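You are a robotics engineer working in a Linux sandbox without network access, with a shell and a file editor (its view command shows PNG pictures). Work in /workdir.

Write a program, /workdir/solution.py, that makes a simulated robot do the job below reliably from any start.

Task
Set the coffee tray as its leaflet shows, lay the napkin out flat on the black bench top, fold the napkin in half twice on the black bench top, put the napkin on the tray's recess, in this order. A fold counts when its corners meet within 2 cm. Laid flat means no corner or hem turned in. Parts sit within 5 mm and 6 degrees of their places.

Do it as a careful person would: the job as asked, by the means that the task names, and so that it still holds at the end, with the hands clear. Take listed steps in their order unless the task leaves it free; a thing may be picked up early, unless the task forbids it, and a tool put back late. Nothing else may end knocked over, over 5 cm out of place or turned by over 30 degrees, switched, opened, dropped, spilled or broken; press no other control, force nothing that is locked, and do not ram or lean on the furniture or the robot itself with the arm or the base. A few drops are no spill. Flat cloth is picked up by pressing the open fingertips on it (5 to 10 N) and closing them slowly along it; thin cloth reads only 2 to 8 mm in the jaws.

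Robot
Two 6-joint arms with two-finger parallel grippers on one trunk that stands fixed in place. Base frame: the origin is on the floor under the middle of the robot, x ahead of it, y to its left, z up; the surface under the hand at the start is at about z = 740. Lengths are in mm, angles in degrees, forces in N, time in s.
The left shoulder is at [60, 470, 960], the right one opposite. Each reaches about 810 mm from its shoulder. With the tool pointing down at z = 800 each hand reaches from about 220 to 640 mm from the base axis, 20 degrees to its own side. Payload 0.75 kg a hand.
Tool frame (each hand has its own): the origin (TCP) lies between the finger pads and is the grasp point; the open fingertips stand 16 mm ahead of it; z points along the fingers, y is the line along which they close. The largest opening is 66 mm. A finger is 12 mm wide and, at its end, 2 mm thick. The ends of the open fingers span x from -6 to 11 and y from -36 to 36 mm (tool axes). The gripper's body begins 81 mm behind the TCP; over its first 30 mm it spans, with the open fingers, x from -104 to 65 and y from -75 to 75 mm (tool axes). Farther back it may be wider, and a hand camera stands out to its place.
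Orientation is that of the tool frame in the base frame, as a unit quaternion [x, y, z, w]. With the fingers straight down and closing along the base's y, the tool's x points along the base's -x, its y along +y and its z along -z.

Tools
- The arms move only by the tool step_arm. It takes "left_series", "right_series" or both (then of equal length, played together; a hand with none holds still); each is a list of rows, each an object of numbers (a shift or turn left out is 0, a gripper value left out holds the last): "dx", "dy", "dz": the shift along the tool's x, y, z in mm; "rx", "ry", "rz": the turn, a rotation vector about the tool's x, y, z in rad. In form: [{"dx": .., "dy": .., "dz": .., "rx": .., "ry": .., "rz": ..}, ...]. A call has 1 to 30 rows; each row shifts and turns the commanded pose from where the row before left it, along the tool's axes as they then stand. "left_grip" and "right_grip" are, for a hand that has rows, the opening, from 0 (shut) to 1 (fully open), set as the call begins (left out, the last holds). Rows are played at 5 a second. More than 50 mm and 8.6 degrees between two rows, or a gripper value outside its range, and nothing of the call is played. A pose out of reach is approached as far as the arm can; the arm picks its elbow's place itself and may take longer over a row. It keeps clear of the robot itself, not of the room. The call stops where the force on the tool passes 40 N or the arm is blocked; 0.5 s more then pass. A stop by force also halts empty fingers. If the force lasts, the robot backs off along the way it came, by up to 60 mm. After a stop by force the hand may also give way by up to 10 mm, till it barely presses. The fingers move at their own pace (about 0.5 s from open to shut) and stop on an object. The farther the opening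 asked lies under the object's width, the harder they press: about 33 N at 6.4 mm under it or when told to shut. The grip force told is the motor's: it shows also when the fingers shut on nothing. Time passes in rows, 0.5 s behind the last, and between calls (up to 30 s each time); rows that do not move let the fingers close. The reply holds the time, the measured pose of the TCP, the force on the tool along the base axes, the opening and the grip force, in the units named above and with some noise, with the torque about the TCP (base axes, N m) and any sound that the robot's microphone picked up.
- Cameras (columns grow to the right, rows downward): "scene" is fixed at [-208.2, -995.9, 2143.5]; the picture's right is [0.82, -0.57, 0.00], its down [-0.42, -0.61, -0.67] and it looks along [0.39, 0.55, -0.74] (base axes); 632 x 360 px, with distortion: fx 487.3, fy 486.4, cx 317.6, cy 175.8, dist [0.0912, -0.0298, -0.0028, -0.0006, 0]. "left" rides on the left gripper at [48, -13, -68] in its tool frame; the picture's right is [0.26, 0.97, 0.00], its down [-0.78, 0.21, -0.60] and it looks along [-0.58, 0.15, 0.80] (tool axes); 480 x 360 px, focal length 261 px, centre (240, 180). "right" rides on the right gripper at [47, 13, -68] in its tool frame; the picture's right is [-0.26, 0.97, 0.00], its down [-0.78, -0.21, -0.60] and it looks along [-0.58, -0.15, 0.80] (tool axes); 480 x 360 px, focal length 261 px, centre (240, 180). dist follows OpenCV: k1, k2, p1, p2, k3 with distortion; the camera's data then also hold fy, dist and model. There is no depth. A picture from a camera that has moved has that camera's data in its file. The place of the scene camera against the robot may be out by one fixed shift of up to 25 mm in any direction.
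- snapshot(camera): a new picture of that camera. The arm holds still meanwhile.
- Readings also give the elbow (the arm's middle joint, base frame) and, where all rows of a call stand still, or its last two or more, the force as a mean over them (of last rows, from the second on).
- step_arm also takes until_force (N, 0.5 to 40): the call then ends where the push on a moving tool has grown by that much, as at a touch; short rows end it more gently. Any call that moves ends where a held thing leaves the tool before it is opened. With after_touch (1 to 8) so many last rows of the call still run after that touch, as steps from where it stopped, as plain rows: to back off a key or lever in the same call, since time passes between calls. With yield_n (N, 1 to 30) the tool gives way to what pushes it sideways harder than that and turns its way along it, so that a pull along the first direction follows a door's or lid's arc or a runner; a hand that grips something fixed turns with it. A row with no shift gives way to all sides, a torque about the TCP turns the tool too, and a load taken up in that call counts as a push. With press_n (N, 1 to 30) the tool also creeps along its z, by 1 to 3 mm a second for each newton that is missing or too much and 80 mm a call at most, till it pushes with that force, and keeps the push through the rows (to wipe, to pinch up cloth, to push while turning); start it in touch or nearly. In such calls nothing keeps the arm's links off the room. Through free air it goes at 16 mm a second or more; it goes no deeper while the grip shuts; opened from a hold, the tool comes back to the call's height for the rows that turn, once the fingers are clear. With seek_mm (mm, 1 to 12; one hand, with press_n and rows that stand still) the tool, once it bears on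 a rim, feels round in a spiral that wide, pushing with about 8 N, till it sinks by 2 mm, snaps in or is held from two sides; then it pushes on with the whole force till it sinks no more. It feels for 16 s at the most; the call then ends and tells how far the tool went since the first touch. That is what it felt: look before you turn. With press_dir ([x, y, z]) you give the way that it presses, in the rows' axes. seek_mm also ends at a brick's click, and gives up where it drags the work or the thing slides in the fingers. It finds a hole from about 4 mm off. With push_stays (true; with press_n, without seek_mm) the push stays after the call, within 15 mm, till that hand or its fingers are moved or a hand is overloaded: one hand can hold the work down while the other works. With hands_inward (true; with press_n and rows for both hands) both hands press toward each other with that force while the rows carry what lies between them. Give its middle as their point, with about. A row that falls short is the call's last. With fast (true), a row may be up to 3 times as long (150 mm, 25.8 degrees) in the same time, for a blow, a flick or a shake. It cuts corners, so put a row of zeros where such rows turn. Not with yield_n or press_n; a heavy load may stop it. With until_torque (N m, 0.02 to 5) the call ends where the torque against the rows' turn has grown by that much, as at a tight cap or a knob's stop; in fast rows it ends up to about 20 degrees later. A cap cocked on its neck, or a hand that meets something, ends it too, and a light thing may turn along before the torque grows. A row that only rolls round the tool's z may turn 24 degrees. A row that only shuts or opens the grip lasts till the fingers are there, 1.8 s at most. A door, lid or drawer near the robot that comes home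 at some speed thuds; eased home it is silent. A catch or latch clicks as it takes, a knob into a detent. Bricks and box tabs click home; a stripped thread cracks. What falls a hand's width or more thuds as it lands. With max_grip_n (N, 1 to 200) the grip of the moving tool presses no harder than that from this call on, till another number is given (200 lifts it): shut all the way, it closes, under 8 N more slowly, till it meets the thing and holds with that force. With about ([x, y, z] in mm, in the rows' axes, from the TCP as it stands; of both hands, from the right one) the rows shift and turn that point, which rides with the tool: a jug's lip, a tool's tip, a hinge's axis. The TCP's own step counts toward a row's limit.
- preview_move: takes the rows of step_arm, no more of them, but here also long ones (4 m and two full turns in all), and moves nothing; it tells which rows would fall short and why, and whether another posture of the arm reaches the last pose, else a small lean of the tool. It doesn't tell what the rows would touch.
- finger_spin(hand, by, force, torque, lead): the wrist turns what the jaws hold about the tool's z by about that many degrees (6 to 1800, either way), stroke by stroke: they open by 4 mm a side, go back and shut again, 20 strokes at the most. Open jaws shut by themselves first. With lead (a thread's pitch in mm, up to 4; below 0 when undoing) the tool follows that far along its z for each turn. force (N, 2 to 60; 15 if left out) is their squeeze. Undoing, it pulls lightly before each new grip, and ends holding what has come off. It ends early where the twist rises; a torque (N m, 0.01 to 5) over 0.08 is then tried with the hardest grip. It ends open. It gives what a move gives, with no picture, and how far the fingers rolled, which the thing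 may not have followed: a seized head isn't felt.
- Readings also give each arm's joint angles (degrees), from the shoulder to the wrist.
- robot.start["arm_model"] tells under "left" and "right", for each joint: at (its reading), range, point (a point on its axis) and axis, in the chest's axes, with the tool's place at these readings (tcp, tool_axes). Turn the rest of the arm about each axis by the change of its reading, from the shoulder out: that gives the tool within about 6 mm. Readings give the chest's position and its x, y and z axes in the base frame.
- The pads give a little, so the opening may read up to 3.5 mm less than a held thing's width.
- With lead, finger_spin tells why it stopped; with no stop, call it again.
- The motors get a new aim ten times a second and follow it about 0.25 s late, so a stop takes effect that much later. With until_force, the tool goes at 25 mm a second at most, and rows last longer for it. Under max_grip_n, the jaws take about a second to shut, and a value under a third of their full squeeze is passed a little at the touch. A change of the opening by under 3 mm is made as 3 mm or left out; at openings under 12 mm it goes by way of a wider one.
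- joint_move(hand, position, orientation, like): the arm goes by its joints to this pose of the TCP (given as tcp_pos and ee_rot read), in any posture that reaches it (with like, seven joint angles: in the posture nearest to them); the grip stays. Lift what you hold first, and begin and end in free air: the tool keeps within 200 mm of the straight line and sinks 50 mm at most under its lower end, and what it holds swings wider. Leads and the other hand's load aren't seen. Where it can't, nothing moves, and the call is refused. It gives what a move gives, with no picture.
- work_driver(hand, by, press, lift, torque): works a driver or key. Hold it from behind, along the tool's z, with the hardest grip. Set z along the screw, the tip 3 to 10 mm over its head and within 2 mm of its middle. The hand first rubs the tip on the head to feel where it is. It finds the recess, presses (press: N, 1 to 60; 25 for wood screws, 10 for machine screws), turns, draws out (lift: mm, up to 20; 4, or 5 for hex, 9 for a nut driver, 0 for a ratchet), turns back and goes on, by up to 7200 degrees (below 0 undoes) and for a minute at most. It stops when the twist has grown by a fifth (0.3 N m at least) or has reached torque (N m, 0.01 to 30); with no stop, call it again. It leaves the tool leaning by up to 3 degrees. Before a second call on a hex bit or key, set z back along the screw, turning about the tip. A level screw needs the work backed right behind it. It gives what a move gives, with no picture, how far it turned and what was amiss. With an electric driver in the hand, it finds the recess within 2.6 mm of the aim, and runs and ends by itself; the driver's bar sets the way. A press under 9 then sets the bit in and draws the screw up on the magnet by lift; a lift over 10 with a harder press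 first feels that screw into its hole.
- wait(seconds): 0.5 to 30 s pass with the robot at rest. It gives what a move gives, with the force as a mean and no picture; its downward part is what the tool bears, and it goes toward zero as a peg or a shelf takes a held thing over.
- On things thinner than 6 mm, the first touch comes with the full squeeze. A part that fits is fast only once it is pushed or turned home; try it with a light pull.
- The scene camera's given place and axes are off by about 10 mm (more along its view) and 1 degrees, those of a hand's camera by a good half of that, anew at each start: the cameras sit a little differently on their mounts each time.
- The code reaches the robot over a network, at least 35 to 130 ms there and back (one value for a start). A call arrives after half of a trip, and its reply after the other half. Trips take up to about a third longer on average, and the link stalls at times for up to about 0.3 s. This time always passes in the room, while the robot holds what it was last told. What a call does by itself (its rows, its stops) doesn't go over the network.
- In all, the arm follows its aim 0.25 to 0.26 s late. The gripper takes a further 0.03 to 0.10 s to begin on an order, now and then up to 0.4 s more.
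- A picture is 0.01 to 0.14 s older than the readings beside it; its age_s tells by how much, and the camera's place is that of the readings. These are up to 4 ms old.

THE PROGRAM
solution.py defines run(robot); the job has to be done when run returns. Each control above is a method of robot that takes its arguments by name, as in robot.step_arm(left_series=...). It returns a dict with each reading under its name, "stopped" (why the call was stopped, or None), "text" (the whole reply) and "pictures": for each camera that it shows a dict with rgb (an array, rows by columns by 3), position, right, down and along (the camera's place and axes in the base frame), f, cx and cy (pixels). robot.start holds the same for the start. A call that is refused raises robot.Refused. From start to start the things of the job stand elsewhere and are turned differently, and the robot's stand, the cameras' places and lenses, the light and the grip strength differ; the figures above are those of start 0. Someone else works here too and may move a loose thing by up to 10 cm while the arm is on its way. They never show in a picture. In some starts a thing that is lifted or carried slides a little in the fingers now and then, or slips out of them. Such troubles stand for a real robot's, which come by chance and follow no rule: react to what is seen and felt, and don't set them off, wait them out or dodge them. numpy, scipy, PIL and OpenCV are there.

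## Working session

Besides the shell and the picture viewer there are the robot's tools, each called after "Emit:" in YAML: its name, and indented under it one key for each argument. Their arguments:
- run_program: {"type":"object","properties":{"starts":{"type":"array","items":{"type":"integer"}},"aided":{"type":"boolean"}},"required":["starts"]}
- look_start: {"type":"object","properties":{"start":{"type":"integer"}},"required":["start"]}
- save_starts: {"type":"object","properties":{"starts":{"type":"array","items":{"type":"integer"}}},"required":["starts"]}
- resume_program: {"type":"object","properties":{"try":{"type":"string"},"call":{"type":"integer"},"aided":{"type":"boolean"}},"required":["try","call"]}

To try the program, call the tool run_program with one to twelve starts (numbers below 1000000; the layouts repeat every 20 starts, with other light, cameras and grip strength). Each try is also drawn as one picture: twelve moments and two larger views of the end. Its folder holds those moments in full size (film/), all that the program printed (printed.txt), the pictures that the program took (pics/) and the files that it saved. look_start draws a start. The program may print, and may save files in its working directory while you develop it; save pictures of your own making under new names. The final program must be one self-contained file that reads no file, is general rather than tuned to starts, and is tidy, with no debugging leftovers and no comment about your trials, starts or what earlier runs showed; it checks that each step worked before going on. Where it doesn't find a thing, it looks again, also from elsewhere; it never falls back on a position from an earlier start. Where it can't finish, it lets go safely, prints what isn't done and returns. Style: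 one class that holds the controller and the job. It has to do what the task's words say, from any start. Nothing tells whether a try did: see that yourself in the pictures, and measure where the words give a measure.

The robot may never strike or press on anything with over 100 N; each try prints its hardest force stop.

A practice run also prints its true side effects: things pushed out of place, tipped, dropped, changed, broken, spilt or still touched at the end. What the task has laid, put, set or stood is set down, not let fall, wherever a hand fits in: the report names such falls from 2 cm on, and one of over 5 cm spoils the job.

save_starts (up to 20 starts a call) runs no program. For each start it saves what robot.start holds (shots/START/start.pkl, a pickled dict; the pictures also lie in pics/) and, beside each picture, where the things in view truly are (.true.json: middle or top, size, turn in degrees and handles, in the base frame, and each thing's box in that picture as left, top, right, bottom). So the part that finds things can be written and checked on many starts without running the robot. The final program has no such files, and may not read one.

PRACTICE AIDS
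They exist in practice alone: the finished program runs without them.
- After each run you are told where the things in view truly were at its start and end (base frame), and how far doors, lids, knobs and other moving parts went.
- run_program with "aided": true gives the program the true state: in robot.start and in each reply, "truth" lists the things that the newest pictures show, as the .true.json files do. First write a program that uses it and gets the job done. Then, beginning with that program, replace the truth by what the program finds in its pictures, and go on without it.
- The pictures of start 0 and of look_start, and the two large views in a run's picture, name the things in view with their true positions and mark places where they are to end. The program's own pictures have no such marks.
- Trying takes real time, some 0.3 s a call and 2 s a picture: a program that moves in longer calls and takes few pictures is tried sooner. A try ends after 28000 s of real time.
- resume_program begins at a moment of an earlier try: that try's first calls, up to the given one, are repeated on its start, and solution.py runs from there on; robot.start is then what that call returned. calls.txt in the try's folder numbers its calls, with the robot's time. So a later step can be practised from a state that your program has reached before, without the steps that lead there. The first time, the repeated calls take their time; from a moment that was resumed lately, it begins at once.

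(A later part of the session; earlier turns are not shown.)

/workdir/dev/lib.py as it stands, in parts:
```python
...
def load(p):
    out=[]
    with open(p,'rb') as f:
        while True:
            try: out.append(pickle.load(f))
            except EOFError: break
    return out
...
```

```bash
cd /workdir; python3 dev/seq.py 089; cat src/20_camera.py src/40_room.py
```

```text
start0 ty-72 21/21 @7 K (c3:66) l+ 31/33 @23 K (c2:39) l+ 37/39 @39 r+ (c0:19) 32/37 (c2:24) l+ <S243> 30/35 (c3:45) l+ <T148> 50/53 (c1:11) l+ <S224> 77/82 (c3:32) l+ <T243> 89/90 92/93 @134 d1 96/96 d1 87/88 d3 93/94 RESULT budget
start1 ty-72 22/23 @7 K (c2:23) l+ 44/45 @23 K (c3:24) l- K (c2:27) l+ 28/32 @48 K (c0:33) l+ 31/34 @64 K (c1:90) l- K (c0:35) l+ 33/35 @89 K (c0:30) l+ 39/41 @106 K (c3:43) l- K (c1:103) l+ 40/41 @132 K (c1:82) l+ 47/47 @149 r+ (c2:34) 42/45 (c0:40) l+ <S243> 41/42 RESULT budget
start10 ty-172 20/22 @7 r+ (c3:9) 19/22 (c1:27) l+ <T138> 40/43 (c1:19) l- (c0:38) l+ <T202> 36/38 38/39 @84 K (c1:20) l+ 42/43 @100 r+ (c3:27) 36/39 (c0:67) l+ <T243> 48/50 (c2:21) l+ <S243> 69/70 (c0:40) l+ <T186> 70/73 (c2:35) l+ <S201> 65/66 RESULT budget
start11 ty-72 22/23 @7 K (c2:30) l+ 34/36 @23 r+ (c0:76) 31/35 (c2:51) l+ <S243> 46/47 (c1:48) l+ <T97> 51/55 (c3:29) l+ <S243> 45/47 (c1:31) l- 47/48 @102 K (c1:27) l+ 33/34 @117 K (c2:48) l+ 28/30 @133 K (c0:87) l+ 31/33 @149 r+ (c3:18) 27/33 (c1:21) l+ <S166> 53/53 RESULT budget
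start12 ty-72 25/27 @7 K (c0:27) l+ 33/36 @23 K (c3:91) l+ 32/34 @39 K (c1:86) l+ 32/33 @56 K (c1:77) l+ 30/31 @72 K (c3:86) l+ 37/38 @89 tow 37/38 @103 r+ (c1:72) 31/35 (c2:92) l+ <T229> 41/42 44/44 @145 K (c2:17) l+ 37/39 @162 K (c0:34) l+ 31/33 RESULT budget
start2 ty-172 22/22 @7 K (c2:64) l+ 31/33 @23 r+ (c0:26) 28/32 (c3:33) l+ <S172> 56/57 (c1:14) l- 60/60 @73 K (c0:39) l+ 38/40 @90 r+ (c2:32) 32/37 (c0:93) l+ <T243> 47/50 (c1:32) l+ <S208> 76/80 (c3:30) l+ <T235> 82/87 87/88 @167 d1 96/96 RESULT budget
start3 ty-172 23/24 @7 K (c0:26) l+ 25/26 @24 K (c0:18) l+ 35/37 @40 r+ (c2:11) 32/37 (c0:106) l+ <S238> 31/35 (c1:26) l+ <T185> 52/54 (c3:26) l- 53/55 @109 K (c3:24) l- K (c0:30) l+ 35/36 @134 K (c2:24) l+ 47/49 @150 K (c0:36) l+ 34/36 @166 K (c2:36) l+ 31/34 RESULT budget
start4 ty-72 24/26 @7 K (c2:31) l+ 40/42 @24 K (c0:40) l+ 35/37 @40 K (c1:15) l- K (c2:35) l+ 41/43 @66 K (c3:52) l- K (c0:35) l+ 41/42 @94 tow 38/41 @108 K (c2:44) l+ 25/26 @123 tow 25/26 @137 K (c0:17) l+ 32/33 @153 r+ (c2:33) 28/32 (c3:41) l+ <S243> 50/52 RESULT budget
start5 ty-172 22/22 @7 K (c0:31) l+ 30/30 @22 K (c2:25) l+ 46/47 @38 K (c2:48) l+ 36/37 @54 r+ (c0:26) 27/34 (c1:51) l- 36/37 @86 K (c0:33) l+ 43/44 @102 K (c2:37) l+ 38/38 @118 K (c2:29) l+ 37/36 @135 K (c3:13) l+ 47/51 @150 K (c1:23) l+ STOP 47/51 @165 K (c1:18) l+ 46/46 RESULT budget
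start6 ty-72 16/19 @46 K (c2:31) l+ 48/50 @63 K (c1:28) l+ 47/48 @80 K (c2:102) l+ 39/40 @95 K (c3:75) l+ 37/39 @111 K (c0:54) l- K (c0:19) l+ 31/32 @136 K (c2:32) l+ 33/34 @153 tow 33/35 @166 r+ (c3:51) 31/33 RESULT budget
start7 ty-172 22/23 @7 K (c2:32) l+ 40/42 @23 STOP STOP STOP STOP STOP r- STOP STOP STOP STOP STOP STOP STOP STOP r- STOP STOP STOP STOP STOP STOP STOP r- STOP STOP STOP STOP STOP STOP 41/42 @87 K (c0:31) STOP l+ 43/45 @106 K (c2:41) l+ 33/35 @122 r+ (c0:33) 28/33 (c1:97) l- 32/35 @155 K (c0:38) l+ 36/37 RESULT budget
start9 ty-72 20/22 @46 r+ (c2:31) 15/21 (c1:21) l+ <T114> STOP 26/27 28/31 @86 K (c0:28) l+ 37/39 @102 K (c3:72) l- K (c1:100) l+ 32/34 @128 r- r- r- 32/34 RESULT budget
    # ---------------------------------------------------------------- pictures

    @staticmethod
    def given_pose(picture):
        axes = np.stack([picture["right"], picture["down"], picture["along"]], 1)
        return np.array(picture["position"], float), Rotation.from_matrix(axes).as_matrix()

    def make_view(self, camera, picture):
        eye, axes = self.given_pose(picture)
        rgb = cv2.GaussianBlur(np.asarray(picture["rgb"], np.float32), (0, 0), 0.7)
        view = Record(camera=camera, rgb=rgb, eye=eye, axes=axes, dist=picture.get("dist"),
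                      focal=np.array([picture["f"], picture.get("fy", picture["f"])]),
                      centre=np.array([picture["cx"], picture["cy"]]) - 0.5,
                      free=np.ones(rgb.shape[:2], np.float32))
        if camera in SIDE:
            tool = axes @ self.mount[camera][1].T
            view.q, view.gap = self.inverse(camera, eye - tool @ self.mount[camera][0], tool), self.gap[camera]
            self.place_view(view)
        return view

    def snap(self, camera):
        return self.make_view(camera, self.robot.snapshot(camera=camera)["pictures"][camera])

    def camera_pose(self, hand, q, errors):
        position, axes = self.true_pose(hand, q, errors)
        eye, eye_axes = self.camera_on_tool(hand, errors)
        return position + axes @ eye, axes @ eye_axes

    def place_view(self, view):
        """Brings a hand camera's pose, and the mask of what its fingers leave free, up to the calibration."""
        view.tool = self.true_pose(view.camera, view.q)
        view.eye, view.axes = self.camera_pose(view.camera, view.q, self.estimate[ERRORS[view.camera]])
        view.free = np.ones(view.rgb.shape[:2], np.float32)
        for piece in self.finger_pieces(view.gap):
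            self.blank(view, view.free, view.tool[0] + piece @ view.tool[1].T)

    @staticmethod
    def project(view, points, pose=None):
        """Pixels of points; those behind the camera land far outside the picture."""
        eye, axes = pose or (view.eye, view.axes)
        local = (points - eye) @ axes
        xy = local[..., :2] / np.maximum(local[..., 2:], 1e-3)
        if view.dist is not None:
            k1, k2, p1, p2, k3 = view.dist
            x, y = xy[..., 0], xy[..., 1]
            r2 = np.minimum(x * x + y * y, 1.0)
            radial = 1 + r2 * (k1 + r2 * (k2 + r2 * k3))
            xy = np.stack([x * radial + 2 * p1 * x * y + p2 * (r2 + 2 * x * x),
                           y * radial + 2 * p2 * x * y + p1 * (r2 + 2 * y * y)], -1)
        return xy * view.focal + view.centre

    def blank(self, view, mask, points, grow=3):
        """Clears the convex outline of these points in a mask."""
        points = points[(points - view.eye) @ view.axes[:, 2] > 4]
        if len(points) > 2:
            hull = cv2.convexHull(np.clip(self.project(view, points), -5000, 5000).round().astype(np.int32))
            cv2.fillConvexPoly(mask, hull, 0)
            if grow:
                cv2.polylines(mask, [hull], True, 0, 2 * grow)

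    def from_above(self, view, image, grid, outside=0.0):
        """An image resampled at a grid of points in the room."""
        return sample(image, self.project(view, grid), outside)

    @staticmethod
    def level_grid(low, high, z, pitch):
        """Points of a level rectangle; the first index runs along x, the second along y."""
        x, y = np.meshgrid(np.arange(low[0], high[0], pitch), np.arange(low[1], high[1], pitch), indexing="ij")
        return np.stack([x, y, np.full(x.shape, z)], -1)

    def across(self, view, points, tangents, outward, pose):
        """Pixels of points on an edge, and the edge's outward normals in the picture."""
        pixels = self.project(view, points, pose)
        along = unit(self.project(view, points + 0.1 * tangents, pose) - pixels)
        normals = along[:, ::-1] * [-1, 1]
        side = np.sum((self.project(view, points + 0.1 * outward, pose) - pixels) * normals, 1)
        return pixels, normals * np.where(side < 0, -1, 1)[:, None]

    @staticmethod
    def profiles(image, free, pixels, normals, reach):
        """Slopes of an image per pixel along lines across an edge, the offsets, and where they are seen."""
        offsets = np.arange(-np.ceil(reach) - 1, np.ceil(reach) + 1.1, 0.5)
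        lines = pixels[:, None] + offsets[:, None] * normals[:, None]
        return np.gradient(sample(image, lines), 0.5, axis=1), offsets, sample(free, lines) > 0.99

    @staticmethod
    def peaks(response, offsets, seen, least):
        """Offset of the strongest response on each line, and whether it is a clear one."""
        response = np.where(ndimage.minimum_filter1d(seen, 3, axis=1, mode="constant"), response, -np.inf)
        best = np.clip(response.argmax(1), 1, len(offsets) - 2)
        a, b, c = (np.maximum(response[np.arange(len(best)), best + k], -1e3) for k in (-1, 0, 1))
        found = (b > least) & (a > -1e3) & (c > -1e3) & seen[:, len(offsets) // 2]
        return offsets[best] + 0.5 * np.clip(0.5 * (a - c) / np.minimum(a - 2 * b + c, -1e-6), -0.5, 0.5), found

    def aim(self, hand, target, distance, axes):
        """Tool position at which the hand's camera looks at a target from this distance."""
        eye, eye_axes = self.camera_on_tool(hand)
        return target - axes @ (eye + distance * eye_axes[:, 2])

    def look_down(self, hand, target, distance, heading=None, least_tilt=-24):
        """Takes a picture of a place from as steeply above it as the arm allows, with a heading near the given one."""
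        outward = bearing(target - self.shoulder(hand))
        aside = 0.0 if heading is None else wrap(heading - outward)
        for share, tilt in itertools.product((1.0, 0.7, 0.4, 0.0), range(least_tilt, 45, 4)):
            axes = tool_axes(outward + share * aside, tilt)
            position = self.aim(hand, target, distance, axes)
            position[2] = max(position[2], BENCH_Z + 125)
            if self.reaches(hand, position, axes, 5) and min(self.clearance(position, axes, OPENING),
                                                             self.room_beside(hand, position, axes)) > 25:
                self.swing_to(hand, position, axes, gap=OPENING, rest=3)
                self.heading[hand] = outward + share * aside
                return self.snap(hand)
        return self.look_down(hand, target + 0.1 * at_height([400.0, 0.0] - target[:2], 0), distance + 15, heading, least_tilt)

    # ---------------------------------------------------------------- keeping clear

    @staticmethod
    def skin(corners, pitch):
        """Points on the faces of a six-sided piece, given by its corners in the order of `box_corners`."""
        cube = corners.reshape(2, 2, 2, 3)
        counts = [int(length(np.diff(cube, axis=k)).max() / pitch) + 2 for k in range(3)]
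        shares = np.stack(np.meshgrid(*[np.linspace(0, 1, n) for n in counts], indexing="ij"), -1).reshape(-1, 3)
        shares = shares[np.any((shares == 0) | (shares == 1), 1)]
        a, b, c = (np.stack([1 - share, share], 1) for share in shares.T)
        return np.einsum("ni,nj,nk,ijkl->nl", a, b, c, cube)

    def gripper_skin(self, gap):
        """Points on the gripper's surface in the tool frame: those of the fingers, and those of the body."""
        key = round(gap)
        if key not in self.skins:
            self.skins[key] = (np.vstack([self.skin(piece, 7.0) for piece in self.finger_pieces(key)]),
                               np.vstack([self.skin(box_corners(*box), 14.0) for box in BODY_BOXES]))
        return self.skins[key]

    def room_around(self, points, spared=(), tray=True):
        """Least distance of these points from the fixtures, the tray and all parts but the spared ones."""
        if not self.estimate[TRAY_POSE].any():
            return np.inf
        u, v, z = self.to_tray(points, self.bench).T
        room = min((WALL_U - u).min(), np.maximum(v - CLUTTER_V, z - CLUTTER_Z).min(),
                   *(np.maximum(0.89 * (foot - u) + 0.45 * (z - BENCH_Z), side * (end - v)).min() for foot, end, side in LEAFLETS))
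        if tray:
            local = self.to_tray(points)
            rim = np.where(local[:, 0] > PLATE_U + 3, PLATE_Z, RIM_Z)
            room = min(room, np.maximum((np.abs(local[:, :2]) - TRAY_HALF).max(1), z - rim).min())
        for name, part in self.parts.items():
            if name not in spared:
                room = min(room, self.distance_to(self.posts(part), points))
        return room

    def clearance(self, position, axes, gap, spared=(), over_tray=False):
        """Room around the gripper; its fingers may come near the spared parts, the bench and, if so told, the tray."""
        fingers, body = (position + points @ axes.T for points in self.gripper_skin(gap))
        return min(self.room_around(fingers, spared, not over_tray), self.room_around(body), body[:, 2].min() - BENCH_Z)

    def room_beside(self, hand, position, axes):
        """Distance of a gripper at this pose from the other gripper, its wrist included."""
        other = OTHER[hand]
        there, there_axes = self.pose(other)
        if length(position - 120 * axes[:, 2] - there + 120 * there_axes[:, 2]) > 380:
            return np.inf
        points = (position + np.vstack(self.gripper_skin(OPENING)) @ axes.T - there) @ there_axes
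        boxes = [(piece.min(0), piece.max(0)) for piece in self.finger_pieces(self.gap[other])] + list(BODY_BOXES)
        return min(length(np.maximum(np.maximum(low - points, points - high), 0)).min() for low, high in boxes)

    @staticmethod
    def posts(part):
        """Upright cylinders that hold a part, each as x, y, radius and top."""
        spec = PARTS[part.name]
        posts = [[*part.foot[:2], spec.radius, part.foot[2] + spec.height]]
        if spec.lug and part.yaw is None:
            posts[0][2] = sum(spec.lug)
        elif spec.lug:
            posts.append([*(part.foot + spec.lug[0] * direction(part.yaw))[:2], spec.lug[1], posts[0][3]])
        return np.array(posts)

    @staticmethod
    def distance_to(posts, points):
        return min(np.maximum(np.hypot(points[:, 0] - x, points[:, 1] - y) - radius, points[:, 2] - top).min()
                   for x, y, radius, top in posts)

    def part_hull(self, part):
        """Points around a part."""
        ring = direction(np.arange(0, 360, 30))
        return np.vstack([[x, y, z] + 1.04 * radius * ring for x, y, radius, top in self.posts(part)
                          for z in (part.foot[2], top)])
```

```bash
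cd /workdir; ls -lt exp | head -90; grep -n "air" exp/*.py dev/src_ctx1*/6*.py | head -20
```

```text
total 192
-rw-r--r-- 1 agent agent  688 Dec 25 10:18 n2.py
-rw-r--r-- 1 agent agent 1633 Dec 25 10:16 common.py
-rw-r--r-- 1 agent agent 8456 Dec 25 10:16 common_old.py
-rw-r--r-- 1 agent agent  364 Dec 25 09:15 d1.py
-rw-r--r-- 1 agent agent  564 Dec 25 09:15 n1.py
-rw-r--r-- 1 agent agent 1265 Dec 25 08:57 g3.py
-rw-r--r-- 1 agent agent 1235 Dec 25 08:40 g2.py
-rw-r--r-- 1 agent agent  373 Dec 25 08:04 g1.py
-rw-r--r-- 1 agent agent  547 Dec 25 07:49 h1.py
-rw-r--r-- 1 agent agent  499 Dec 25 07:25 flat5.py
-rw-r--r-- 1 agent agent  919 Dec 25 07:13 t1.py
-rw-r--r-- 1 agent agent  790 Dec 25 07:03 f6.py
-rw-r--r-- 1 agent agent  867 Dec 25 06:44 f5.py
-rw-r--r-- 1 agent agent  833 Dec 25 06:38 f4.py
-rw-r--r-- 1 agent agent 1342 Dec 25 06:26 f3.py
-rw-r--r-- 1 agent agent  853 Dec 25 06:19 f2.py
-rw-r--r-- 1 agent agent 1910 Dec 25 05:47 f1.py
-rw-r--r-- 1 agent agent  347 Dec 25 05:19 flat4.py
-rw-r--r-- 1 agent agent  496 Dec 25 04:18 flat3.py
-rw-r--r-- 1 agent agent 1207 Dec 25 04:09 flat2.py
-rw-r--r-- 1 agent agent  834 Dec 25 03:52 k1.py
-rw-r--r-- 1 agent agent  845 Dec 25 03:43 flat1.py
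-rw-r--r-- 1 agent agent  755 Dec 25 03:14 r8.py
-rw-r--r-- 1 agent agent 1038 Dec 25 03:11 r7.py
-rw-r--r-- 1 agent agent  641 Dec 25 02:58 r6.py
-rw-r--r-- 1 agent agent  794 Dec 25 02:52 r5.py
-rw-r--r-- 1 agent agent 1127 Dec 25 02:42 r4.py
-rw-r--r-- 1 agent agent  635 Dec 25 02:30 r3.py
-rw-r--r-- 1 agent agent  644 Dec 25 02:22 r2.py
-rw-r--r-- 1 agent agent  519 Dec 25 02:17 r1.py
-rw-r--r-- 1 agent agent  249 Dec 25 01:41 p4.py
-rw-r--r-- 1 agent agent 1077 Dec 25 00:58 p3.py
-rw-r--r-- 1 agent agent 2444 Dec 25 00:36 p2.py
-rw-r--r-- 1 agent agent 1162 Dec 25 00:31 p1.py
-rw-r--r-- 1 agent agent  523 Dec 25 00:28 s2.py
-rw-r--r-- 1 agent agent  846 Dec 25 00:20 s1.py
-rw-r--r-- 1 agent agent  481 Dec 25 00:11 flat0.py
-rw-r--r-- 1 agent agent 1377 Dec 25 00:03 hang.py
-rw-r--r-- 1 agent agent  456 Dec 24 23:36 cloth7.py
-rw-r--r-- 1 agent agent 1010 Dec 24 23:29 cloth6.py
-rw-r--r-- 1 agent agent  845 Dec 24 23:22 cloth5.py
-rw-r--r-- 1 agent agent 1019 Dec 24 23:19 cloth4.py
-rw-r--r-- 1 agent agent 1169 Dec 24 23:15 cloth3.py
-rw-r--r-- 1 agent agent 1325 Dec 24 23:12 cloth2.py
-rw-r--r-- 1 agent agent 1654 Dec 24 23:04 cloth1.py
-rw-r--r-- 1 agent agent 1010 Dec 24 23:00 shape.py
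exp/common_old.py:44:    def pair(s,pts,sp,v=175,**k):
exp/common_old.py:54:        s.pair([(200,330),(355,292)],sp); s.pair([(290,255),(45,4),(25,4)],sp); s.J.tell(tag); s.J.peek(tag,'left')
exp/r4.py:8:    x.pair([(60,300),(60,290),(110,250),(300,40)],222); J.tell('back'); x.pair([(250,330)],222)
exp/r4.py:10:    x.pair([(170,370)],222); x.shake([70,0,0],[.5,-1,-1,1,.5],1); J.tell('s'); x.shake([70,0,0],[1,-1,-1,1],6); J.tell('s'); J.peek('s'); J.note(robot.wait(seconds=4))
exp/r4.py:12:    x.pair([(170,400)],222); x.shake([0,0,110],[-1,1],12); J.tell('s'); J.note(robot.wait(seconds=3))
exp/r4.py:14:    x.pair([(170,370)],222); x.shake([110,0,0],[1,-1],12); J.tell('s'); J.peek('s'); J.note(robot.wait(seconds=3))
```

```bash
cd /workdir; sed -n 55,175p dev/src_ctx12/65_spread.py; ls runs/089_start0; cat runs/089_start0/printed.txt | head -30; cat shots/0/pics/*scene*.true.json | python3 -c "
import json,sys
d=json.load(sys.stdin)
for t in (d if isinstance(d,list) else d.get('things',d)):
    if 'napkin' in str(t): print(t)"
```

```text
        first = self.corner_near(outline, self.on_bench(0, 20))
        second = self.corner_near(outline, first.tip + NAPKIN * direction(toward))
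        if not 150 < length(second.tip - first.tip) < NAPKIN + 25:
            return False
        self.use("right")
        return self.take_corner("right", first.tip) and self.take_corner("left", second.tip)

    def take_hem(self, outline):
        """Pinches a hem a little beside a corner with the left hand, so that the napkin will hang askew."""
        holds = [(200.0, outline.middle, -45.0)]
        for corner, k in itertools.product(self.napkin_corners(outline), (0, 1)):
            beside = np.clip(corner.runs[k] - 15, 55, 130)
            inward = np.cross(UP, corner.sides[k]) * (1 - 2 * k)
            edge = outline.points[(corner.index + (1 - 2 * k) * int(beside)) % len(outline.points)]
            holds.append((self.corner_flaw(corner) + max(100 - beside, 0) * 0.7, edge + 15 * inward, bearing(inward)))
        holds = [hold for hold in sorted(holds, key=lambda hold: hold[0]) if self.pinch_pose("left", *hold[1:])]
        for cost, point, inward in holds[:3]:
            self.log("hem", round(cost), (point - self.on_bench(0, 0))[:2].round()); self.tell("from", point) #DEV
            if self.pinch("left", point, inward):
                return True
            self.let_go("left")
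        return False

    def trail_out(self, spot, drop):
        """Lifts the napkin by the left hand and lays it out at length from `spot`, given how far it hangs down."""
        start, inward = self.tip("left"), self.heading["left"] - self.twist["left"]
        stroke = ((15, drop + 70), (0, drop + 30), (0, drop - 35), (65, drop - 45), (drop + 15, 25), (drop + 30, 15))
        rise = [(start + 70 * UP, inward), (at_height(0.5 * (start + self.on_bench(140, 160)), BENCH_Z + 420), 220)]
        self.carry({"left": rise + [(spot + run * direction(40) + z * UP, 220) for run, z in stroke]}, rest=1)
        return self.holds_cloth("left")

    def find_tail(self):
        """The corner that trails farthest behind the left hand."""
        outline = self.outline_near("right", self.on_bench(90, 85), 330)
        if outline is None:
            return None
        head = at_height(self.tip("left"), BENCH_Z)
        end = outline.points[np.argmax(length(outline.points - head))]
        tails = [c for c in self.napkin_corners(outline) if length(c.tip - head) > length(end - head) - 35]
        return min(tails, key=lambda c: self.corner_flaw(c) - 0.5 * length(c.tip - head),
                   default=Record(tip=end, angle=120.0, inward=unit(head - end)))

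    def take_tail(self):
        """Trails the napkin out until its lowest corner lies where the right hand can pinch it."""
        spot, drop, goal = self.on_bench(-5, 5), 345.0, self.on_bench(25, 30)
        for attempt in range(3):
            tail = self.trail_out(spot, drop) and self.find_tail()
            for _ in range(2):
                if not tail or self.within_reach("right", tail, 50) or (goal - tail.tip)[:2].max() < 0:
                    break
                self.carry({"left": [(self.tip("left") + np.maximum(goal - tail.tip, 0) + 10 * direction(40), 220)]})
                tail = self.find_tail()
            if not tail:
                return False
            seen = length((self.tip("left") - tail.tip)[:2])
            self.log("tail", (tail.tip - self.on_bench(0, 0))[:2].round(), round(seen), round(tail.angle)); self.tell("tail", tail.tip) #DEV
            if not 270 < seen < 395:
                return False
            for deeper in (0.0, 8.0) if self.within_reach("right", tail, 50) else ():
                if self.pinch("right", self.hold_point(tail, deeper), bearing(tail.inward), 38 + deeper, 7):
                    return True
                self.let_go("right")
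            self.park("right")
            spot, drop = spot + 0.6 * np.cross(direction(40), goal - tail.tip)[2] * direction(130), seen
        return False

    # ---------------------------------------------------------------- laying the napkin flat

    def hoist(self, spacing, stroke, splay):
        """Lifts the napkin with both hands and leads them abreast through a stroke of distances and heights.

        The cloth leaves each hand at the angle `splay` from the line between them, toward the far side.
        """
        left, right = self.tip("left"), self.tip("right")
        marks = [(u, 55 + spacing / 2, z, 90.0) for u, z in stroke]
        first = np.r_[(0.5 * (left + right) - self.on_bench(0, 0))[:2], marks[0][2], 90 + wrap(bearing(left - right) - 90)]
        marks[:1] = np.linspace(first, marks[0], 2 + int(abs(first[3] - 90) / 25))
        self.carry({hand: [(self.on_bench(u, v, z) - side * spacing / 2 * direction(line), line + 90 - side * (90 + splay))
                           for u, v, z, line in marks] for hand, side in SIDE.items()}, rest=1)
        return all(map(self.holds_cloth, SIDE))

    def hem_spacing(self):
        """How far apart the hands may go with the corners that they hold."""
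        return min(246.0, length(self.tip("left") - self.tip("right")) + 50)

    def lay_toward(self, spacing):
        """Lays the napkin down toward the robot, by the two corners that the hands hold."""
        self.log("LAY toward", round(spacing), self.gap) #DEV
        return self.hoist(spacing, ((300, 325), (375, 300), (375, 295), (375, 290), (325, 240), (85, 12), (50, 4)), 45.0)

    def lay_away(self):
        """Lays the napkin down away from the robot and lets go, so that its free hem comes to lie nearest."""
        spacing = self.hem_spacing()
        self.log("LAY away", round(spacing), self.gap) #DEV
        if self.hoist(spacing, ((60, 325), (0, 305), (0, 300), (0, 295), (50, 240), (165, 125), (210, 85)), -35.0):
            self.let_go("right")
            self.carry({"left": [(self.on_bench(280, 55 + spacing, 6), 235)]})
            self.let_go("left")

    def open_out(self, outline):
        """From any state: hangs the napkin by a hem, takes its lowest corner, then the next one, and lays it away."""
        if not (self.take_hem(outline) and self.take_tail()
                and self.lay_toward(np.clip(length(self.tip("left") - self.tip("right")) - 15, 240, 290))):
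            return
        self.let_go("left")
        held = at_height(self.tip("right"), BENCH_Z)
        corners = [c for c in self.napkin_corners(self.survey_napkin()) if 120 < length(c.tip - held) < 310 and self.corner_flaw(c) < 45]
        if corners and self.take_corner("left", min(corners, key=lambda c: bearing(c.tip - held)).tip):
            self.lay_away()

    def faults(self, outline):
        """For each corner from the near right one anticlockwise, and the hem after it: above 1 where it is not flat."""
        tips, corners = self.frame_of(outline).tips, []
        hems = length(np.roll(tips, -1, 0) - tips)
        local = outline.points[:, None] - tips
        along = unit(np.roll(tips, -1, 0) - tips)
        inside, share = np.cross(along, local)[..., 2], np.sum(along * local, -1) / hems
        sags = np.where((inside < 70) & (share > 0.25) & (share < 0.75), inside, 0).max(0)
        for tip in tips:
            corner = self.corner_near(outline, tip)
            corners.append(max(abs(corner.angle - 89) / 14, corner.blunt / 6) if corner and length(corner.tip - tip) < 15 else 3.0)
calls.txt
ck_c134.pkl
ck_c23.pkl
ck_c39.pkl
ck_c7.pkl
film
film.png
log.pkl
log.txt
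map_007_survey.png
map_023_survey.png
map_039_survey.png
map_041_nearr.png
map_053_holds.png
map_053_survey.png
map_069_holds.png
map_069_survey.png
map_087_holds.png
map_087_survey.png
map_103_holds.png
map_103_survey.png
map_124_survey.png
map_134_survey.png
map_145_survey.png
map_160_survey.png
map_173_survey.png
pics
printed.txt
solution.py
{'name': 'napkin', 'centre': [500.0, 206.0, 757.0], 'corners': [[453.0, 283.0, 741.0], [450.0, 119.0, 741.0], [533.0, 97.0, 742.0], [496.0, 313.0, 742.0]], 'top_z': 803.0, 'own_corners': [[496.0, 313.0, 742.0], [491.0, 222.0, 740.0], [450.0, 119.0, 741.0], [461.0, 116.0, 743.0]], 'lies_open': 0.21, 'box': [277, 143, 311, 177]}
```

```bash
cd /workdir; cat exp/hang.py; grep -l "hang" runs/*/solution.py | head; for d in runs/03[6-9]* runs/04[0-9]*; do echo $d $(ls $d | grep -c peek) $(tail -1 $d/log.txt | cut -c1-100); done
```

```text
def run(robot):
    robot=Rec(robot); J=CoffeeTrayJob(robot)
    J.locate_tray()
    for h in SIDE: J.calibrate_arm(h); J.park(h)
    o=J.survey_napkin(); K=J.napkin_corners(o)
    k=min(K,key=lambda k:J.corner_flaw(k)-0.25*k.tip[1])
    J.take_corner('left',k.tip,30)
    top=J.on_bench(200,200,440)
    J.carry({'left':[(J.tip('left')+60*UP,J.heading['left']),(top,-140)]})
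    R=tool_axes(60,35); J.swing_to('right',J.aim('right',top-260*UP,400,R),R)
    J.peek('hang','right'); J.tell('hang',top); J.mark('hang')
    def shake(v,n):
        R=J.command['left'][1]; d=R.T@np.array(v,float); row=lambda s:dict(dx=s*d[0],dy=s*d[1],dz=s*d[2])
        J.note(robot.step_arm(left_series=[row(.5)]+[row(s) for s in (-1,1)*n]+[row(-.5),row(0),row(0),row(0)],fast=True)); J.log(J.reply['stopped'],J.gap)
    shake([0,0,100],3); J.peek('v','right'); J.tell('vert',top)
    shake([100,0,0],3); J.peek('h','right'); J.tell('horiz',top)
    J.note(robot.wait(seconds=10)); J.tell('wait',top)
    for hd in (-95,-50,-5):
        J.carry({'left':[(top,hd)]}); J.peek('r','right'); J.tell('turn',top)
    J.carry({'left':[(J.on_bench(-20,150,420),-180),(J.on_bench(-20,150,330),-180),(J.on_bench(130,150,270),-180),(J.on_bench(410,150,20),-180)]})
    J.tell('kite'); o=J.napkin_outline([J.look_down('right',J.on_bench(100,130),330)]); J.draw('kite',o,J.napkin_corners(o)); J.mark('kite')
runs/011_start3/solution.py
runs/012_start0/solution.py
runs/013_start0/solution.py
runs/013_start2/solution.py
runs/014_start2/solution.py
runs/015_start2/solution.py
runs/016_start2/solution.py
runs/017_start2/solution.py
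runs/018_start2/solution.py
runs/019_start2/solution.py
runs/036_start0 0
runs/037_start0 0 335.7 #193 CHECKPOINT d call 193
runs/038_start0 5 442.2 #253 TRUTH c [[451, 218, 744], [449, 231, 765], [284, 146, 741], [369, 264, 748]] 0.33 775.0
runs/039_start0 0 435.7 #236 CHECKPOINT e call 236
runs/040_start0 10 288.7 #135 CHECKPOINT e call 135
runs/041_start0 0 394.8 #230 CHECKPOINT d call 230
runs/042_start0 4 558.0 #316 CHECKPOINT lay10 call 316
runs/043_start0 6 494.7 #295 TRUTH c [[333, 380, 741], [333, 85, 741], [353, 74, 749], [410, 328, 743]] 0.5 765.0
runs/044_start0 5 487.1 #285 TRUTH c [[267, 376, 741], [304, 84, 741], [302, 99, 747], [294, 358, 742]] 0.5 769.0
runs/045_start0 2 486.0 #279 TRUTH c [[324, 381, 741], [327, 89, 741], [336, 53, 741], [316, 341, 759]] 0.5 762.0
runs/046_start0 0 200.9 #96 CHECKPOINT flat call 96
runs/046_start2 0 233.2 #114 CHECKPOINT flat call 114
runs/046_start4 0 219.7 #102 CHECKPOINT flat call 102
runs/046_start7 0 244.4 #118 CHECKPOINT flat call 118
runs/047_start0 0 323.9 #162 CHECKPOINT pol call 162
runs/047_start2 0 240.2 #115 CHECKPOINT flat call 115
runs/047_start4 0 251.4 #116 CHECKPOINT flat call 116
runs/047_start7 0 323.9 #170 CHECKPOINT pol call 170
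runs/048_start13 0 227.0 #104 CHECKPOINT flat call 104
runs/048_start2 0 220.1 #104 CHECKPOINT flat call 104
runs/048_start4 0 327.5 #167 CHECKPOINT flat call 167
runs/048_start7 0 397.8 #203 CHECKPOINT pol call 203
runs/049_start4 6 145.0 #69 TRUTH t1.00 [[317, 114, 764], [512, 218, 740], [622, 315, 764], [489, 241, 741]] 0.35 787tail: cannot open 'runs/036_start0/log.txt' for reading: No such file or directory
```

```bash
cd /workdir; grep -l "J.peek('hang'" runs/*/solution.py; for d in $(grep -l "J.peek('hang'" runs/*/solution.py | xargs -n1 dirname); do grep TRUTH $d/log.txt | cut -c1-130; ls $d | grep peek; done; cat dev/all.py; cat dev/m.py
```

```text
runs/023_start0/solution.py
runs/023_start7/solution.py
runs/023_start9/solution.py
runs/042_start0/solution.py
  82.2 #45 TRUTH hang [[488, 238, 1168], [450, 289, 953], [528, 232, 821], [396, 255, 926]] 0.11 1192.0
  82.2 #45 TRUTH hang [[28, -2, -13], [-9, 50, -227], [68, -9, -359], [-64, 14, -254]] 0.11 1192.0
  83.5 #47 TRUTH v [[486, 239, 1199], [449, 296, 984], [522, 225, 853], [397, 259, 957]] 0.12 1224.0
  83.5 #47 TRUTH vert [[26, -1, 22], [-10, 54, -193], [62, -14, -324], [-65, 21, -219]] 0.11 1227.0
  84.5 #49 TRUTH h [[487, 238, 1197], [448, 292, 982], [527, 232, 851], [395, 256, 955]] 0.11 1221.0
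  84.5 #49 TRUTH horiz [[27, -1, 17], [-10, 51, -198], [67, -8, -330], [-63, 14, -225]] 0.11 1221.0
  95.3 #50 TRUTH wait [[27, -1, 17], [-10, 54, -197], [65, -13, -330], [-63, 15, -224]] 0.12 1222.0
  96.2 #52 TRUTH r [[486, 239, 1199], [447, 294, 984], [528, 232, 852], [393, 256, 958]] 0.12 1223.0
  96.2 #52 TRUTH turn [[26, -1, 19], [-11, 53, -196], [68, -10, -327], [-65, 15, -222]] 0.12 1223.0
 100.8 #55 TRUTH r [[451, 277, 1167], [402, 238, 944], [486, 291, 809], [483, 230, 916]] 0.11 1183.0
 100.8 #55 TRUTH turn [[-8, 37, -13], [-55, -2, -236], [24, 60, -370], [19, -20, -264]] 0.12 1183.0
 103.0 #57 TRUTH r [[428, 262, 1166], [406, 197, 951], [471, 275, 812], [479, 255, 919]] 0.11 1186.0
 103.0 #57 TRUTH turn [[-30, 21, -14], [-51, -44, -229], [9, 35, -368], [18, 13, -261]] 0.11 1186.0
 114.3 #59 TRUTH kite [[665, 165, 775], [502, 244, 741], [334, 88, 742], [427, 234, 741]] 0.44 776.0
peek_045_hang.png
peek_047_v.png
peek_049_h.png
peek_052_r.png
peek_055_r.png
peek_057_r.png
  62.2 #40 TRUTH hang [[488, 155, 1192], [476, 207, 957], [488, 197, 815], [472, 115, 937]] 0.09 1199.0
  62.2 #40 TRUTH hang [[23, 12, 12], [11, 65, -223], [23, 54, -365], [8, -27, -243]] 0.09 1199.0
  63.4 #42 TRUTH v [[485, 158, 1217], [469, 210, 981], [481, 201, 840], [469, 118, 961]] 0.1 1224.0
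  63.4 #42 TRUTH vert [[20, 15, 37], [4, 68, -199], [16, 58, -340], [4, -24, -219]] 0.1 1224.0
  64.3 #44 TRUTH h [[485, 157, 1216], [474, 207, 980], [488, 193, 839], [465, 115, 961]] 0.09 1223.0
  64.3 #44 TRUTH horiz [[20, 14, 36], [10, 64, -200], [23, 51, -341], [0, -27, -219]] 0.09 1223.0
  74.9 #45 TRUTH wait [[20, 14, 36], [7, 65, -200], [21, 53, -341], [3, -27, -219]] 0.09 1223.0
  75.7 #47 TRUTH r [[484, 158, 1216], [470, 207, 980], [484, 195, 838], [468, 115, 961]] 0.1 1223.0
  75.7 #47 TRUTH turn [[19, 15, 36], [6, 64, -200], [20, 52, -341], [3, -27, -219]] 0.1 1223.0
  80.0 #50 TRUTH r [[451, 172, 1172], [383, 162, 945], [403, 140, 804], [486, 166, 931]] 0.11 1189.0
  80.0 #50 TRUTH turn [[-13, 29, -7], [-81, 23, -234], [-62, -1, -375], [21, 21, -248]] 0.11 1190.0
  82.0 #52 TRUTH r [[431, 156, 1170], [393, 111, 945], [406, 106, 806], [474, 161, 931]] 0.11 1186.0
  82.0 #52 TRUTH turn [[-33, 13, -10], [-72, -31, -235], [-59, -35, -374], [8, 19, -249]] 0.11 1186.0
  93.3 #54 TRUTH kite [[664, 58, 770], [503, 146, 741], [322, 144, 747], [456, 71, 741]] 0.39 780.0
peek_040_hang.png
peek_042_v.png
peek_044_h.png
peek_047_r.png
peek_050_r.png
peek_052_r.png
  75.1 #42 TRUTH hang [[465, 255, 1195], [436, 277, 950], [419, 204, 832], [445, 273, 968]] 0.1 1197.0
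  75.1 #42 TRUTH hang [[2, 8, 15], [-27, 30, -230], [-43, -43, -348], [-17, 26, -212]] 0.1 1197.0
  76.4 #44 TRUTH v [[461, 257, 1230], [436, 277, 984], [414, 203, 867], [443, 273, 1003]] 0.1 1232.0
  76.4 #44 TRUTH vert [[0, 9, 50], [-26, 30, -196], [-48, -43, -313], [-20, 26, -177]] 0.1 1232.0
  77.3 #46 TRUTH h [[462, 256, 1227], [437, 275, 981], [420, 209, 864], [443, 273, 1001]] 0.09 1229.0
  77.3 #46 TRUTH horiz [[0, 9, 47], [-26, 28, -199], [-43, -37, -316], [-19, 26, -179]] 0.09 1229.0
  88.0 #47 TRUTH wait [[0, 9, 47], [-27, 29, -199], [-45, -42, -316], [-20, 26, -179]] 0.1 1230.0
  88.9 #49 TRUTH r [[462, 256, 1228], [433, 277, 982], [418, 207, 865], [442, 274, 1002]] 0.1 1231.0
  88.9 #49 TRUTH turn [[0, 9, 48], [-29, 30, -198], [-44, -39, -315], [-20, 27, -178]] 0.1 1231.0
  93.3 #52 TRUTH r [[446, 257, 1184], [431, 234, 945], [489, 216, 827], [429, 237, 960]] 0.09 1194.0
  93.3 #52 TRUTH turn [[-16, 10, 4], [-30, -12, -235], [24, -30, -353], [-33, -9, -219]] 0.09 1194.0
  95.4 #54 TRUTH r [[439, 246, 1185], [438, 220, 946], [503, 243, 824], [439, 218, 957]] 0.09 1192.0
  95.4 #54 TRUTH turn [[-23, 0, 5], [-25, -26, -233], [38, -3, -356], [-24, -28, -223]] 0.09 1193.0
 106.7 #56 TRUTH kite [[668, 193, 788], [493, 219, 743], [280, 240, 750], [451, 186, 741]] 0.35 788.0
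peek_042_hang.png
peek_044_v.png
peek_046_h.png
peek_049_r.png
peek_052_r.png
peek_054_r.png
 406.9 #236 TRUTH moved [[577, 392, 744], [565, 102, 753], [285, 89, 742], [286, 382, 741]] 0.98 753.0
 413.9 #240 TRUTH a [[577, 392, 744], [565, 102, 753], [285, 89, 742], [286, 382, 741]] 0.98 753.0
 444.9 #256 TRUTH held [[564, 387, 744], [548, 96, 753], [308, 93, 740], [301, 382, 740]] 0.89 757.0
 444.9 #257 TRUTH held [[564, 387, 744], [548, 96, 753], [308, 93, 740], [301, 382, 740]] 0.89 757.0
 452.8 #259 TRUTH hang [[604, 364, 781], [629, 76, 803], [606, 78, 1032], [600, 358, 1021]] 0.12 1048.0
 452.8 #260 TRUTH hang [[610, 364, 781], [631, 76, 803], [606, 78, 1032], [600, 358, 1021]] 0.14 1048.0
 460.6 #262 TRUTH laid [[543, 376, 746], [535, 84, 753], [295, 76, 742], [299, 353, 740]] 0.87 757.0
 482.4 #275 TRUTH lay23 [[544, 374, 746], [534, 84, 753], [316, 73, 741], [297, 359, 744]] 0.87 757.0
 519.2 #296 TRUTH held [[529, 379, 745], [523, 87, 753], [327, 81, 740], [307, 360, 740]] 0.82 759.0
 519.2 #297 TRUTH held [[529, 379, 745], [523, 87, 753], [327, 81, 740], [307, 360, 740]] 0.82 759.0
 527.0 #299 TRUTH hang [[603, 350, 800], [626, 65, 845], [612, 86, 980], [605, 354, 1011]] 0.14 1048.0
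 527.0 #300 TRUTH hang [[615, 350, 801], [629, 64, 846], [613, 85, 981], [605, 355, 1012]] 0.15 1049.0
 534.8 #302 TRUTH laid [[514, 373, 745], [492, 81, 753], [349, 90, 741], [300, 375, 740]] 0.76 758.0
 558.0 #316 TRUTH lay10 [[515, 373, 745], [492, 82, 753], [360, 96, 741], [308, 376, 743]] 0.76 760.0
peek_257_held.png
peek_260_hang.png
peek_297_held.png
peek_300_hang.png
"all.py cols scale pattern rundir... : one row per run of its maps matching pattern"
import sys,glob,re,cv2,numpy as np
cols,scale,pat=int(sys.argv[1]),float(sys.argv[2]),sys.argv[3]; rows=[]
D=[d for a in sys.argv[4:] for d in sorted(glob.glob('/workdir/runs/%s*'%a),key=lambda d:int(d.split('start')[1]))]
for d in D:
    M=sorted([m for m in glob.glob(d+'/map_*') if re.search(pat,m.split('/')[-1])],key=lambda m:int(re.search(r'map_(\d+)',m)[1])); row=[]
    for m in M[:cols]:
        im=cv2.imread(m)[10:440,50:510]
        im=cv2.resize(im,None,fx=scale,fy=scale,interpolation=cv2.INTER_AREA); cv2.putText(im,d.split('start')[1]+' '+m.split('map_')[1][:-4],(2,im.shape[0]-4),0,.4,(0,255,255)); row.append(im)
    if row: rows.append(np.hstack(row+[0*row[0]]*(cols-len(row))))
cv2.imwrite('/tmp/m.png',np.vstack(rows))
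"m.py cols scale RUN pattern : montage of the maps and peeks of a run"
import sys,glob,re,cv2,numpy as np
cols,scale,run,pat=int(sys.argv[1]),float(sys.argv[2]),sys.argv[3],sys.argv[4]
F=[f for d in sorted(glob.glob('/workdir/runs/%s*'%run)) for f in sorted(glob.glob(d+'/map_*')+glob.glob(d+'/peek_*')+glob.glob(d+'/air_*'),key=lambda m:int(re.search(r'_(\d+)_',m.split('/')[-1])[1])) if re.search(pat,f.split('/')[-1])]
ims=[]
for f in F:
    im=cv2.imread(f); im=im[0:450,40:520] if 'map_' in f else im; c=np.zeros((450 if any('map_' in g for g in F) else 360,480,3),np.uint8)
    if im.shape[1]>480: im=im[:,76:556]
    c[:im.shape[0],:im.shape[1]]=im; c=cv2.resize(c,None,fx=scale,fy=scale,interpolation=cv2.INTER_AREA); cv2.putText(c,f.split('start')[1][:-4].replace('/map','').replace('/peek',''),(2,c.shape[0]-4),0,.4,(0,255,255)); ims.append(c)
ims+=[0*ims[0]]*(-len(ims)%cols)
cv2.imwrite('/tmp/m.png',np.vstack([np.hstack(ims[k:k+cols]) for k in range(0,len(ims),cols)]))
```

```bash
cd /workdir; python3 dev/m.py 4 0.9 023 'peek.*(hang|_r)'
```

```text
(no output)
```

View /tmp/m.png

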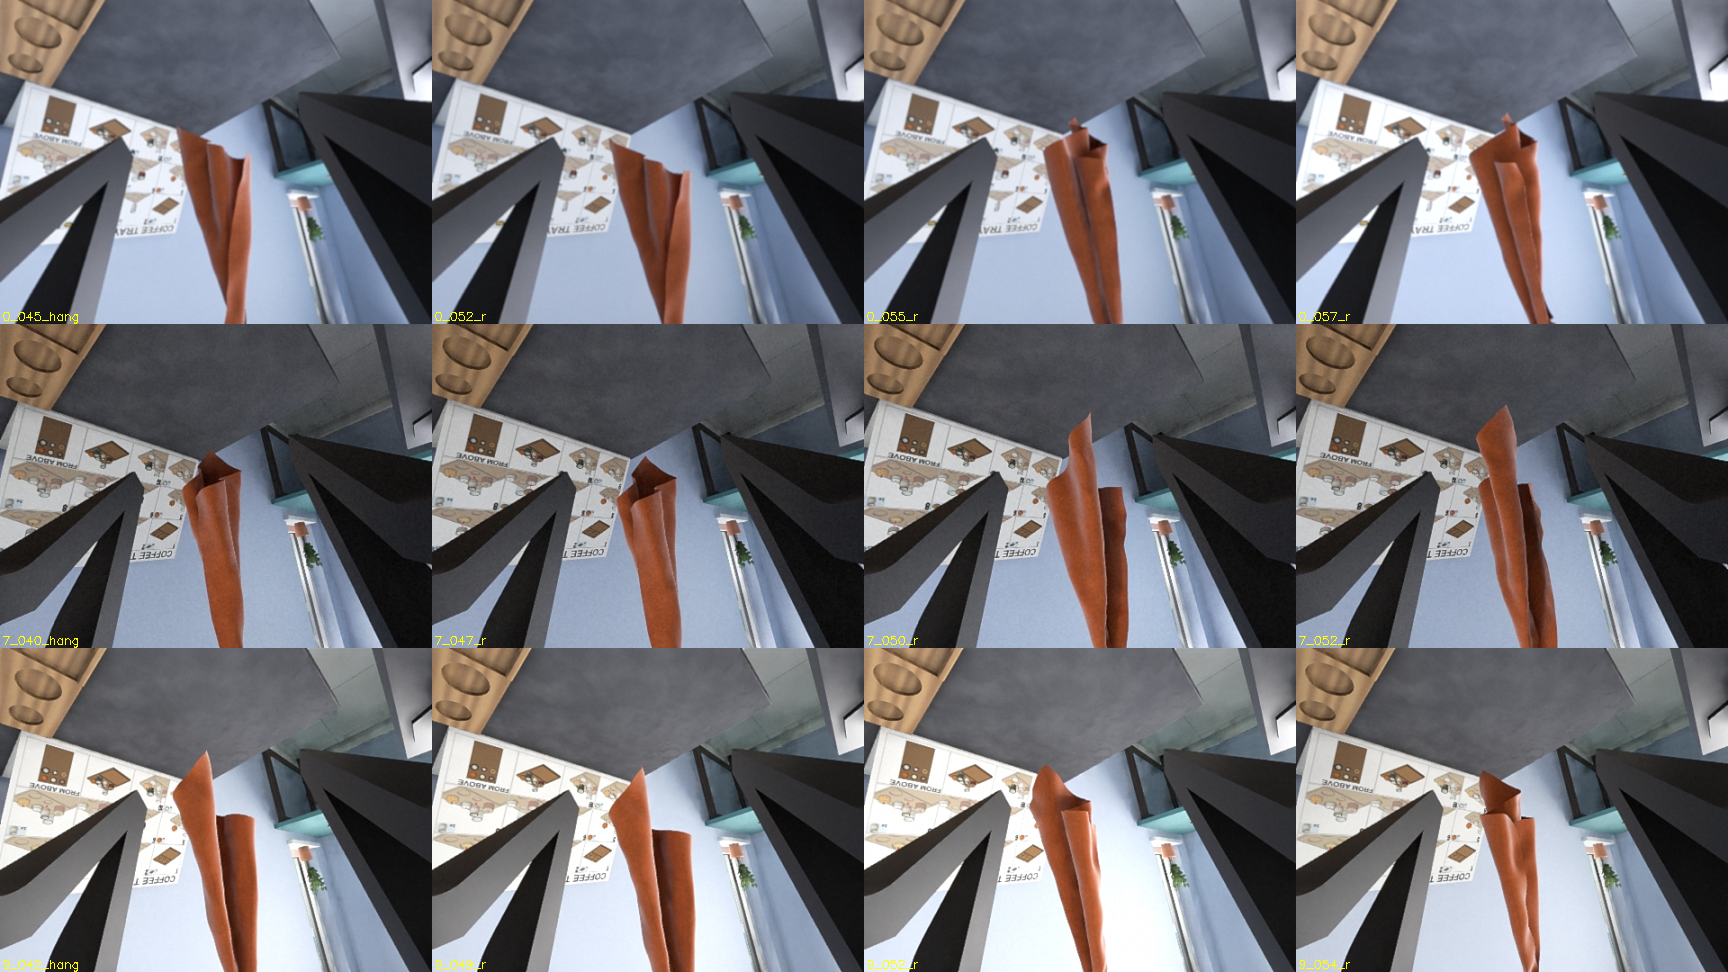

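```bash
cd /workdir; python3 dev/all.py 10 0.42 'survey' 089_start0 089_start2 089_start3 089_start4 089_start5 089_start6 089_start1; python3 -c "
import pickle
s=pickle.load(open('shots/0/start.pkl','rb'))
for j in s['arm_model']['right']['joints'] if 'joints' in s['arm_model']['right'] else s['arm_model']['right']: print(j)
"
```

```text
at
range
point
axis
slides
tcp
tool_axes
```

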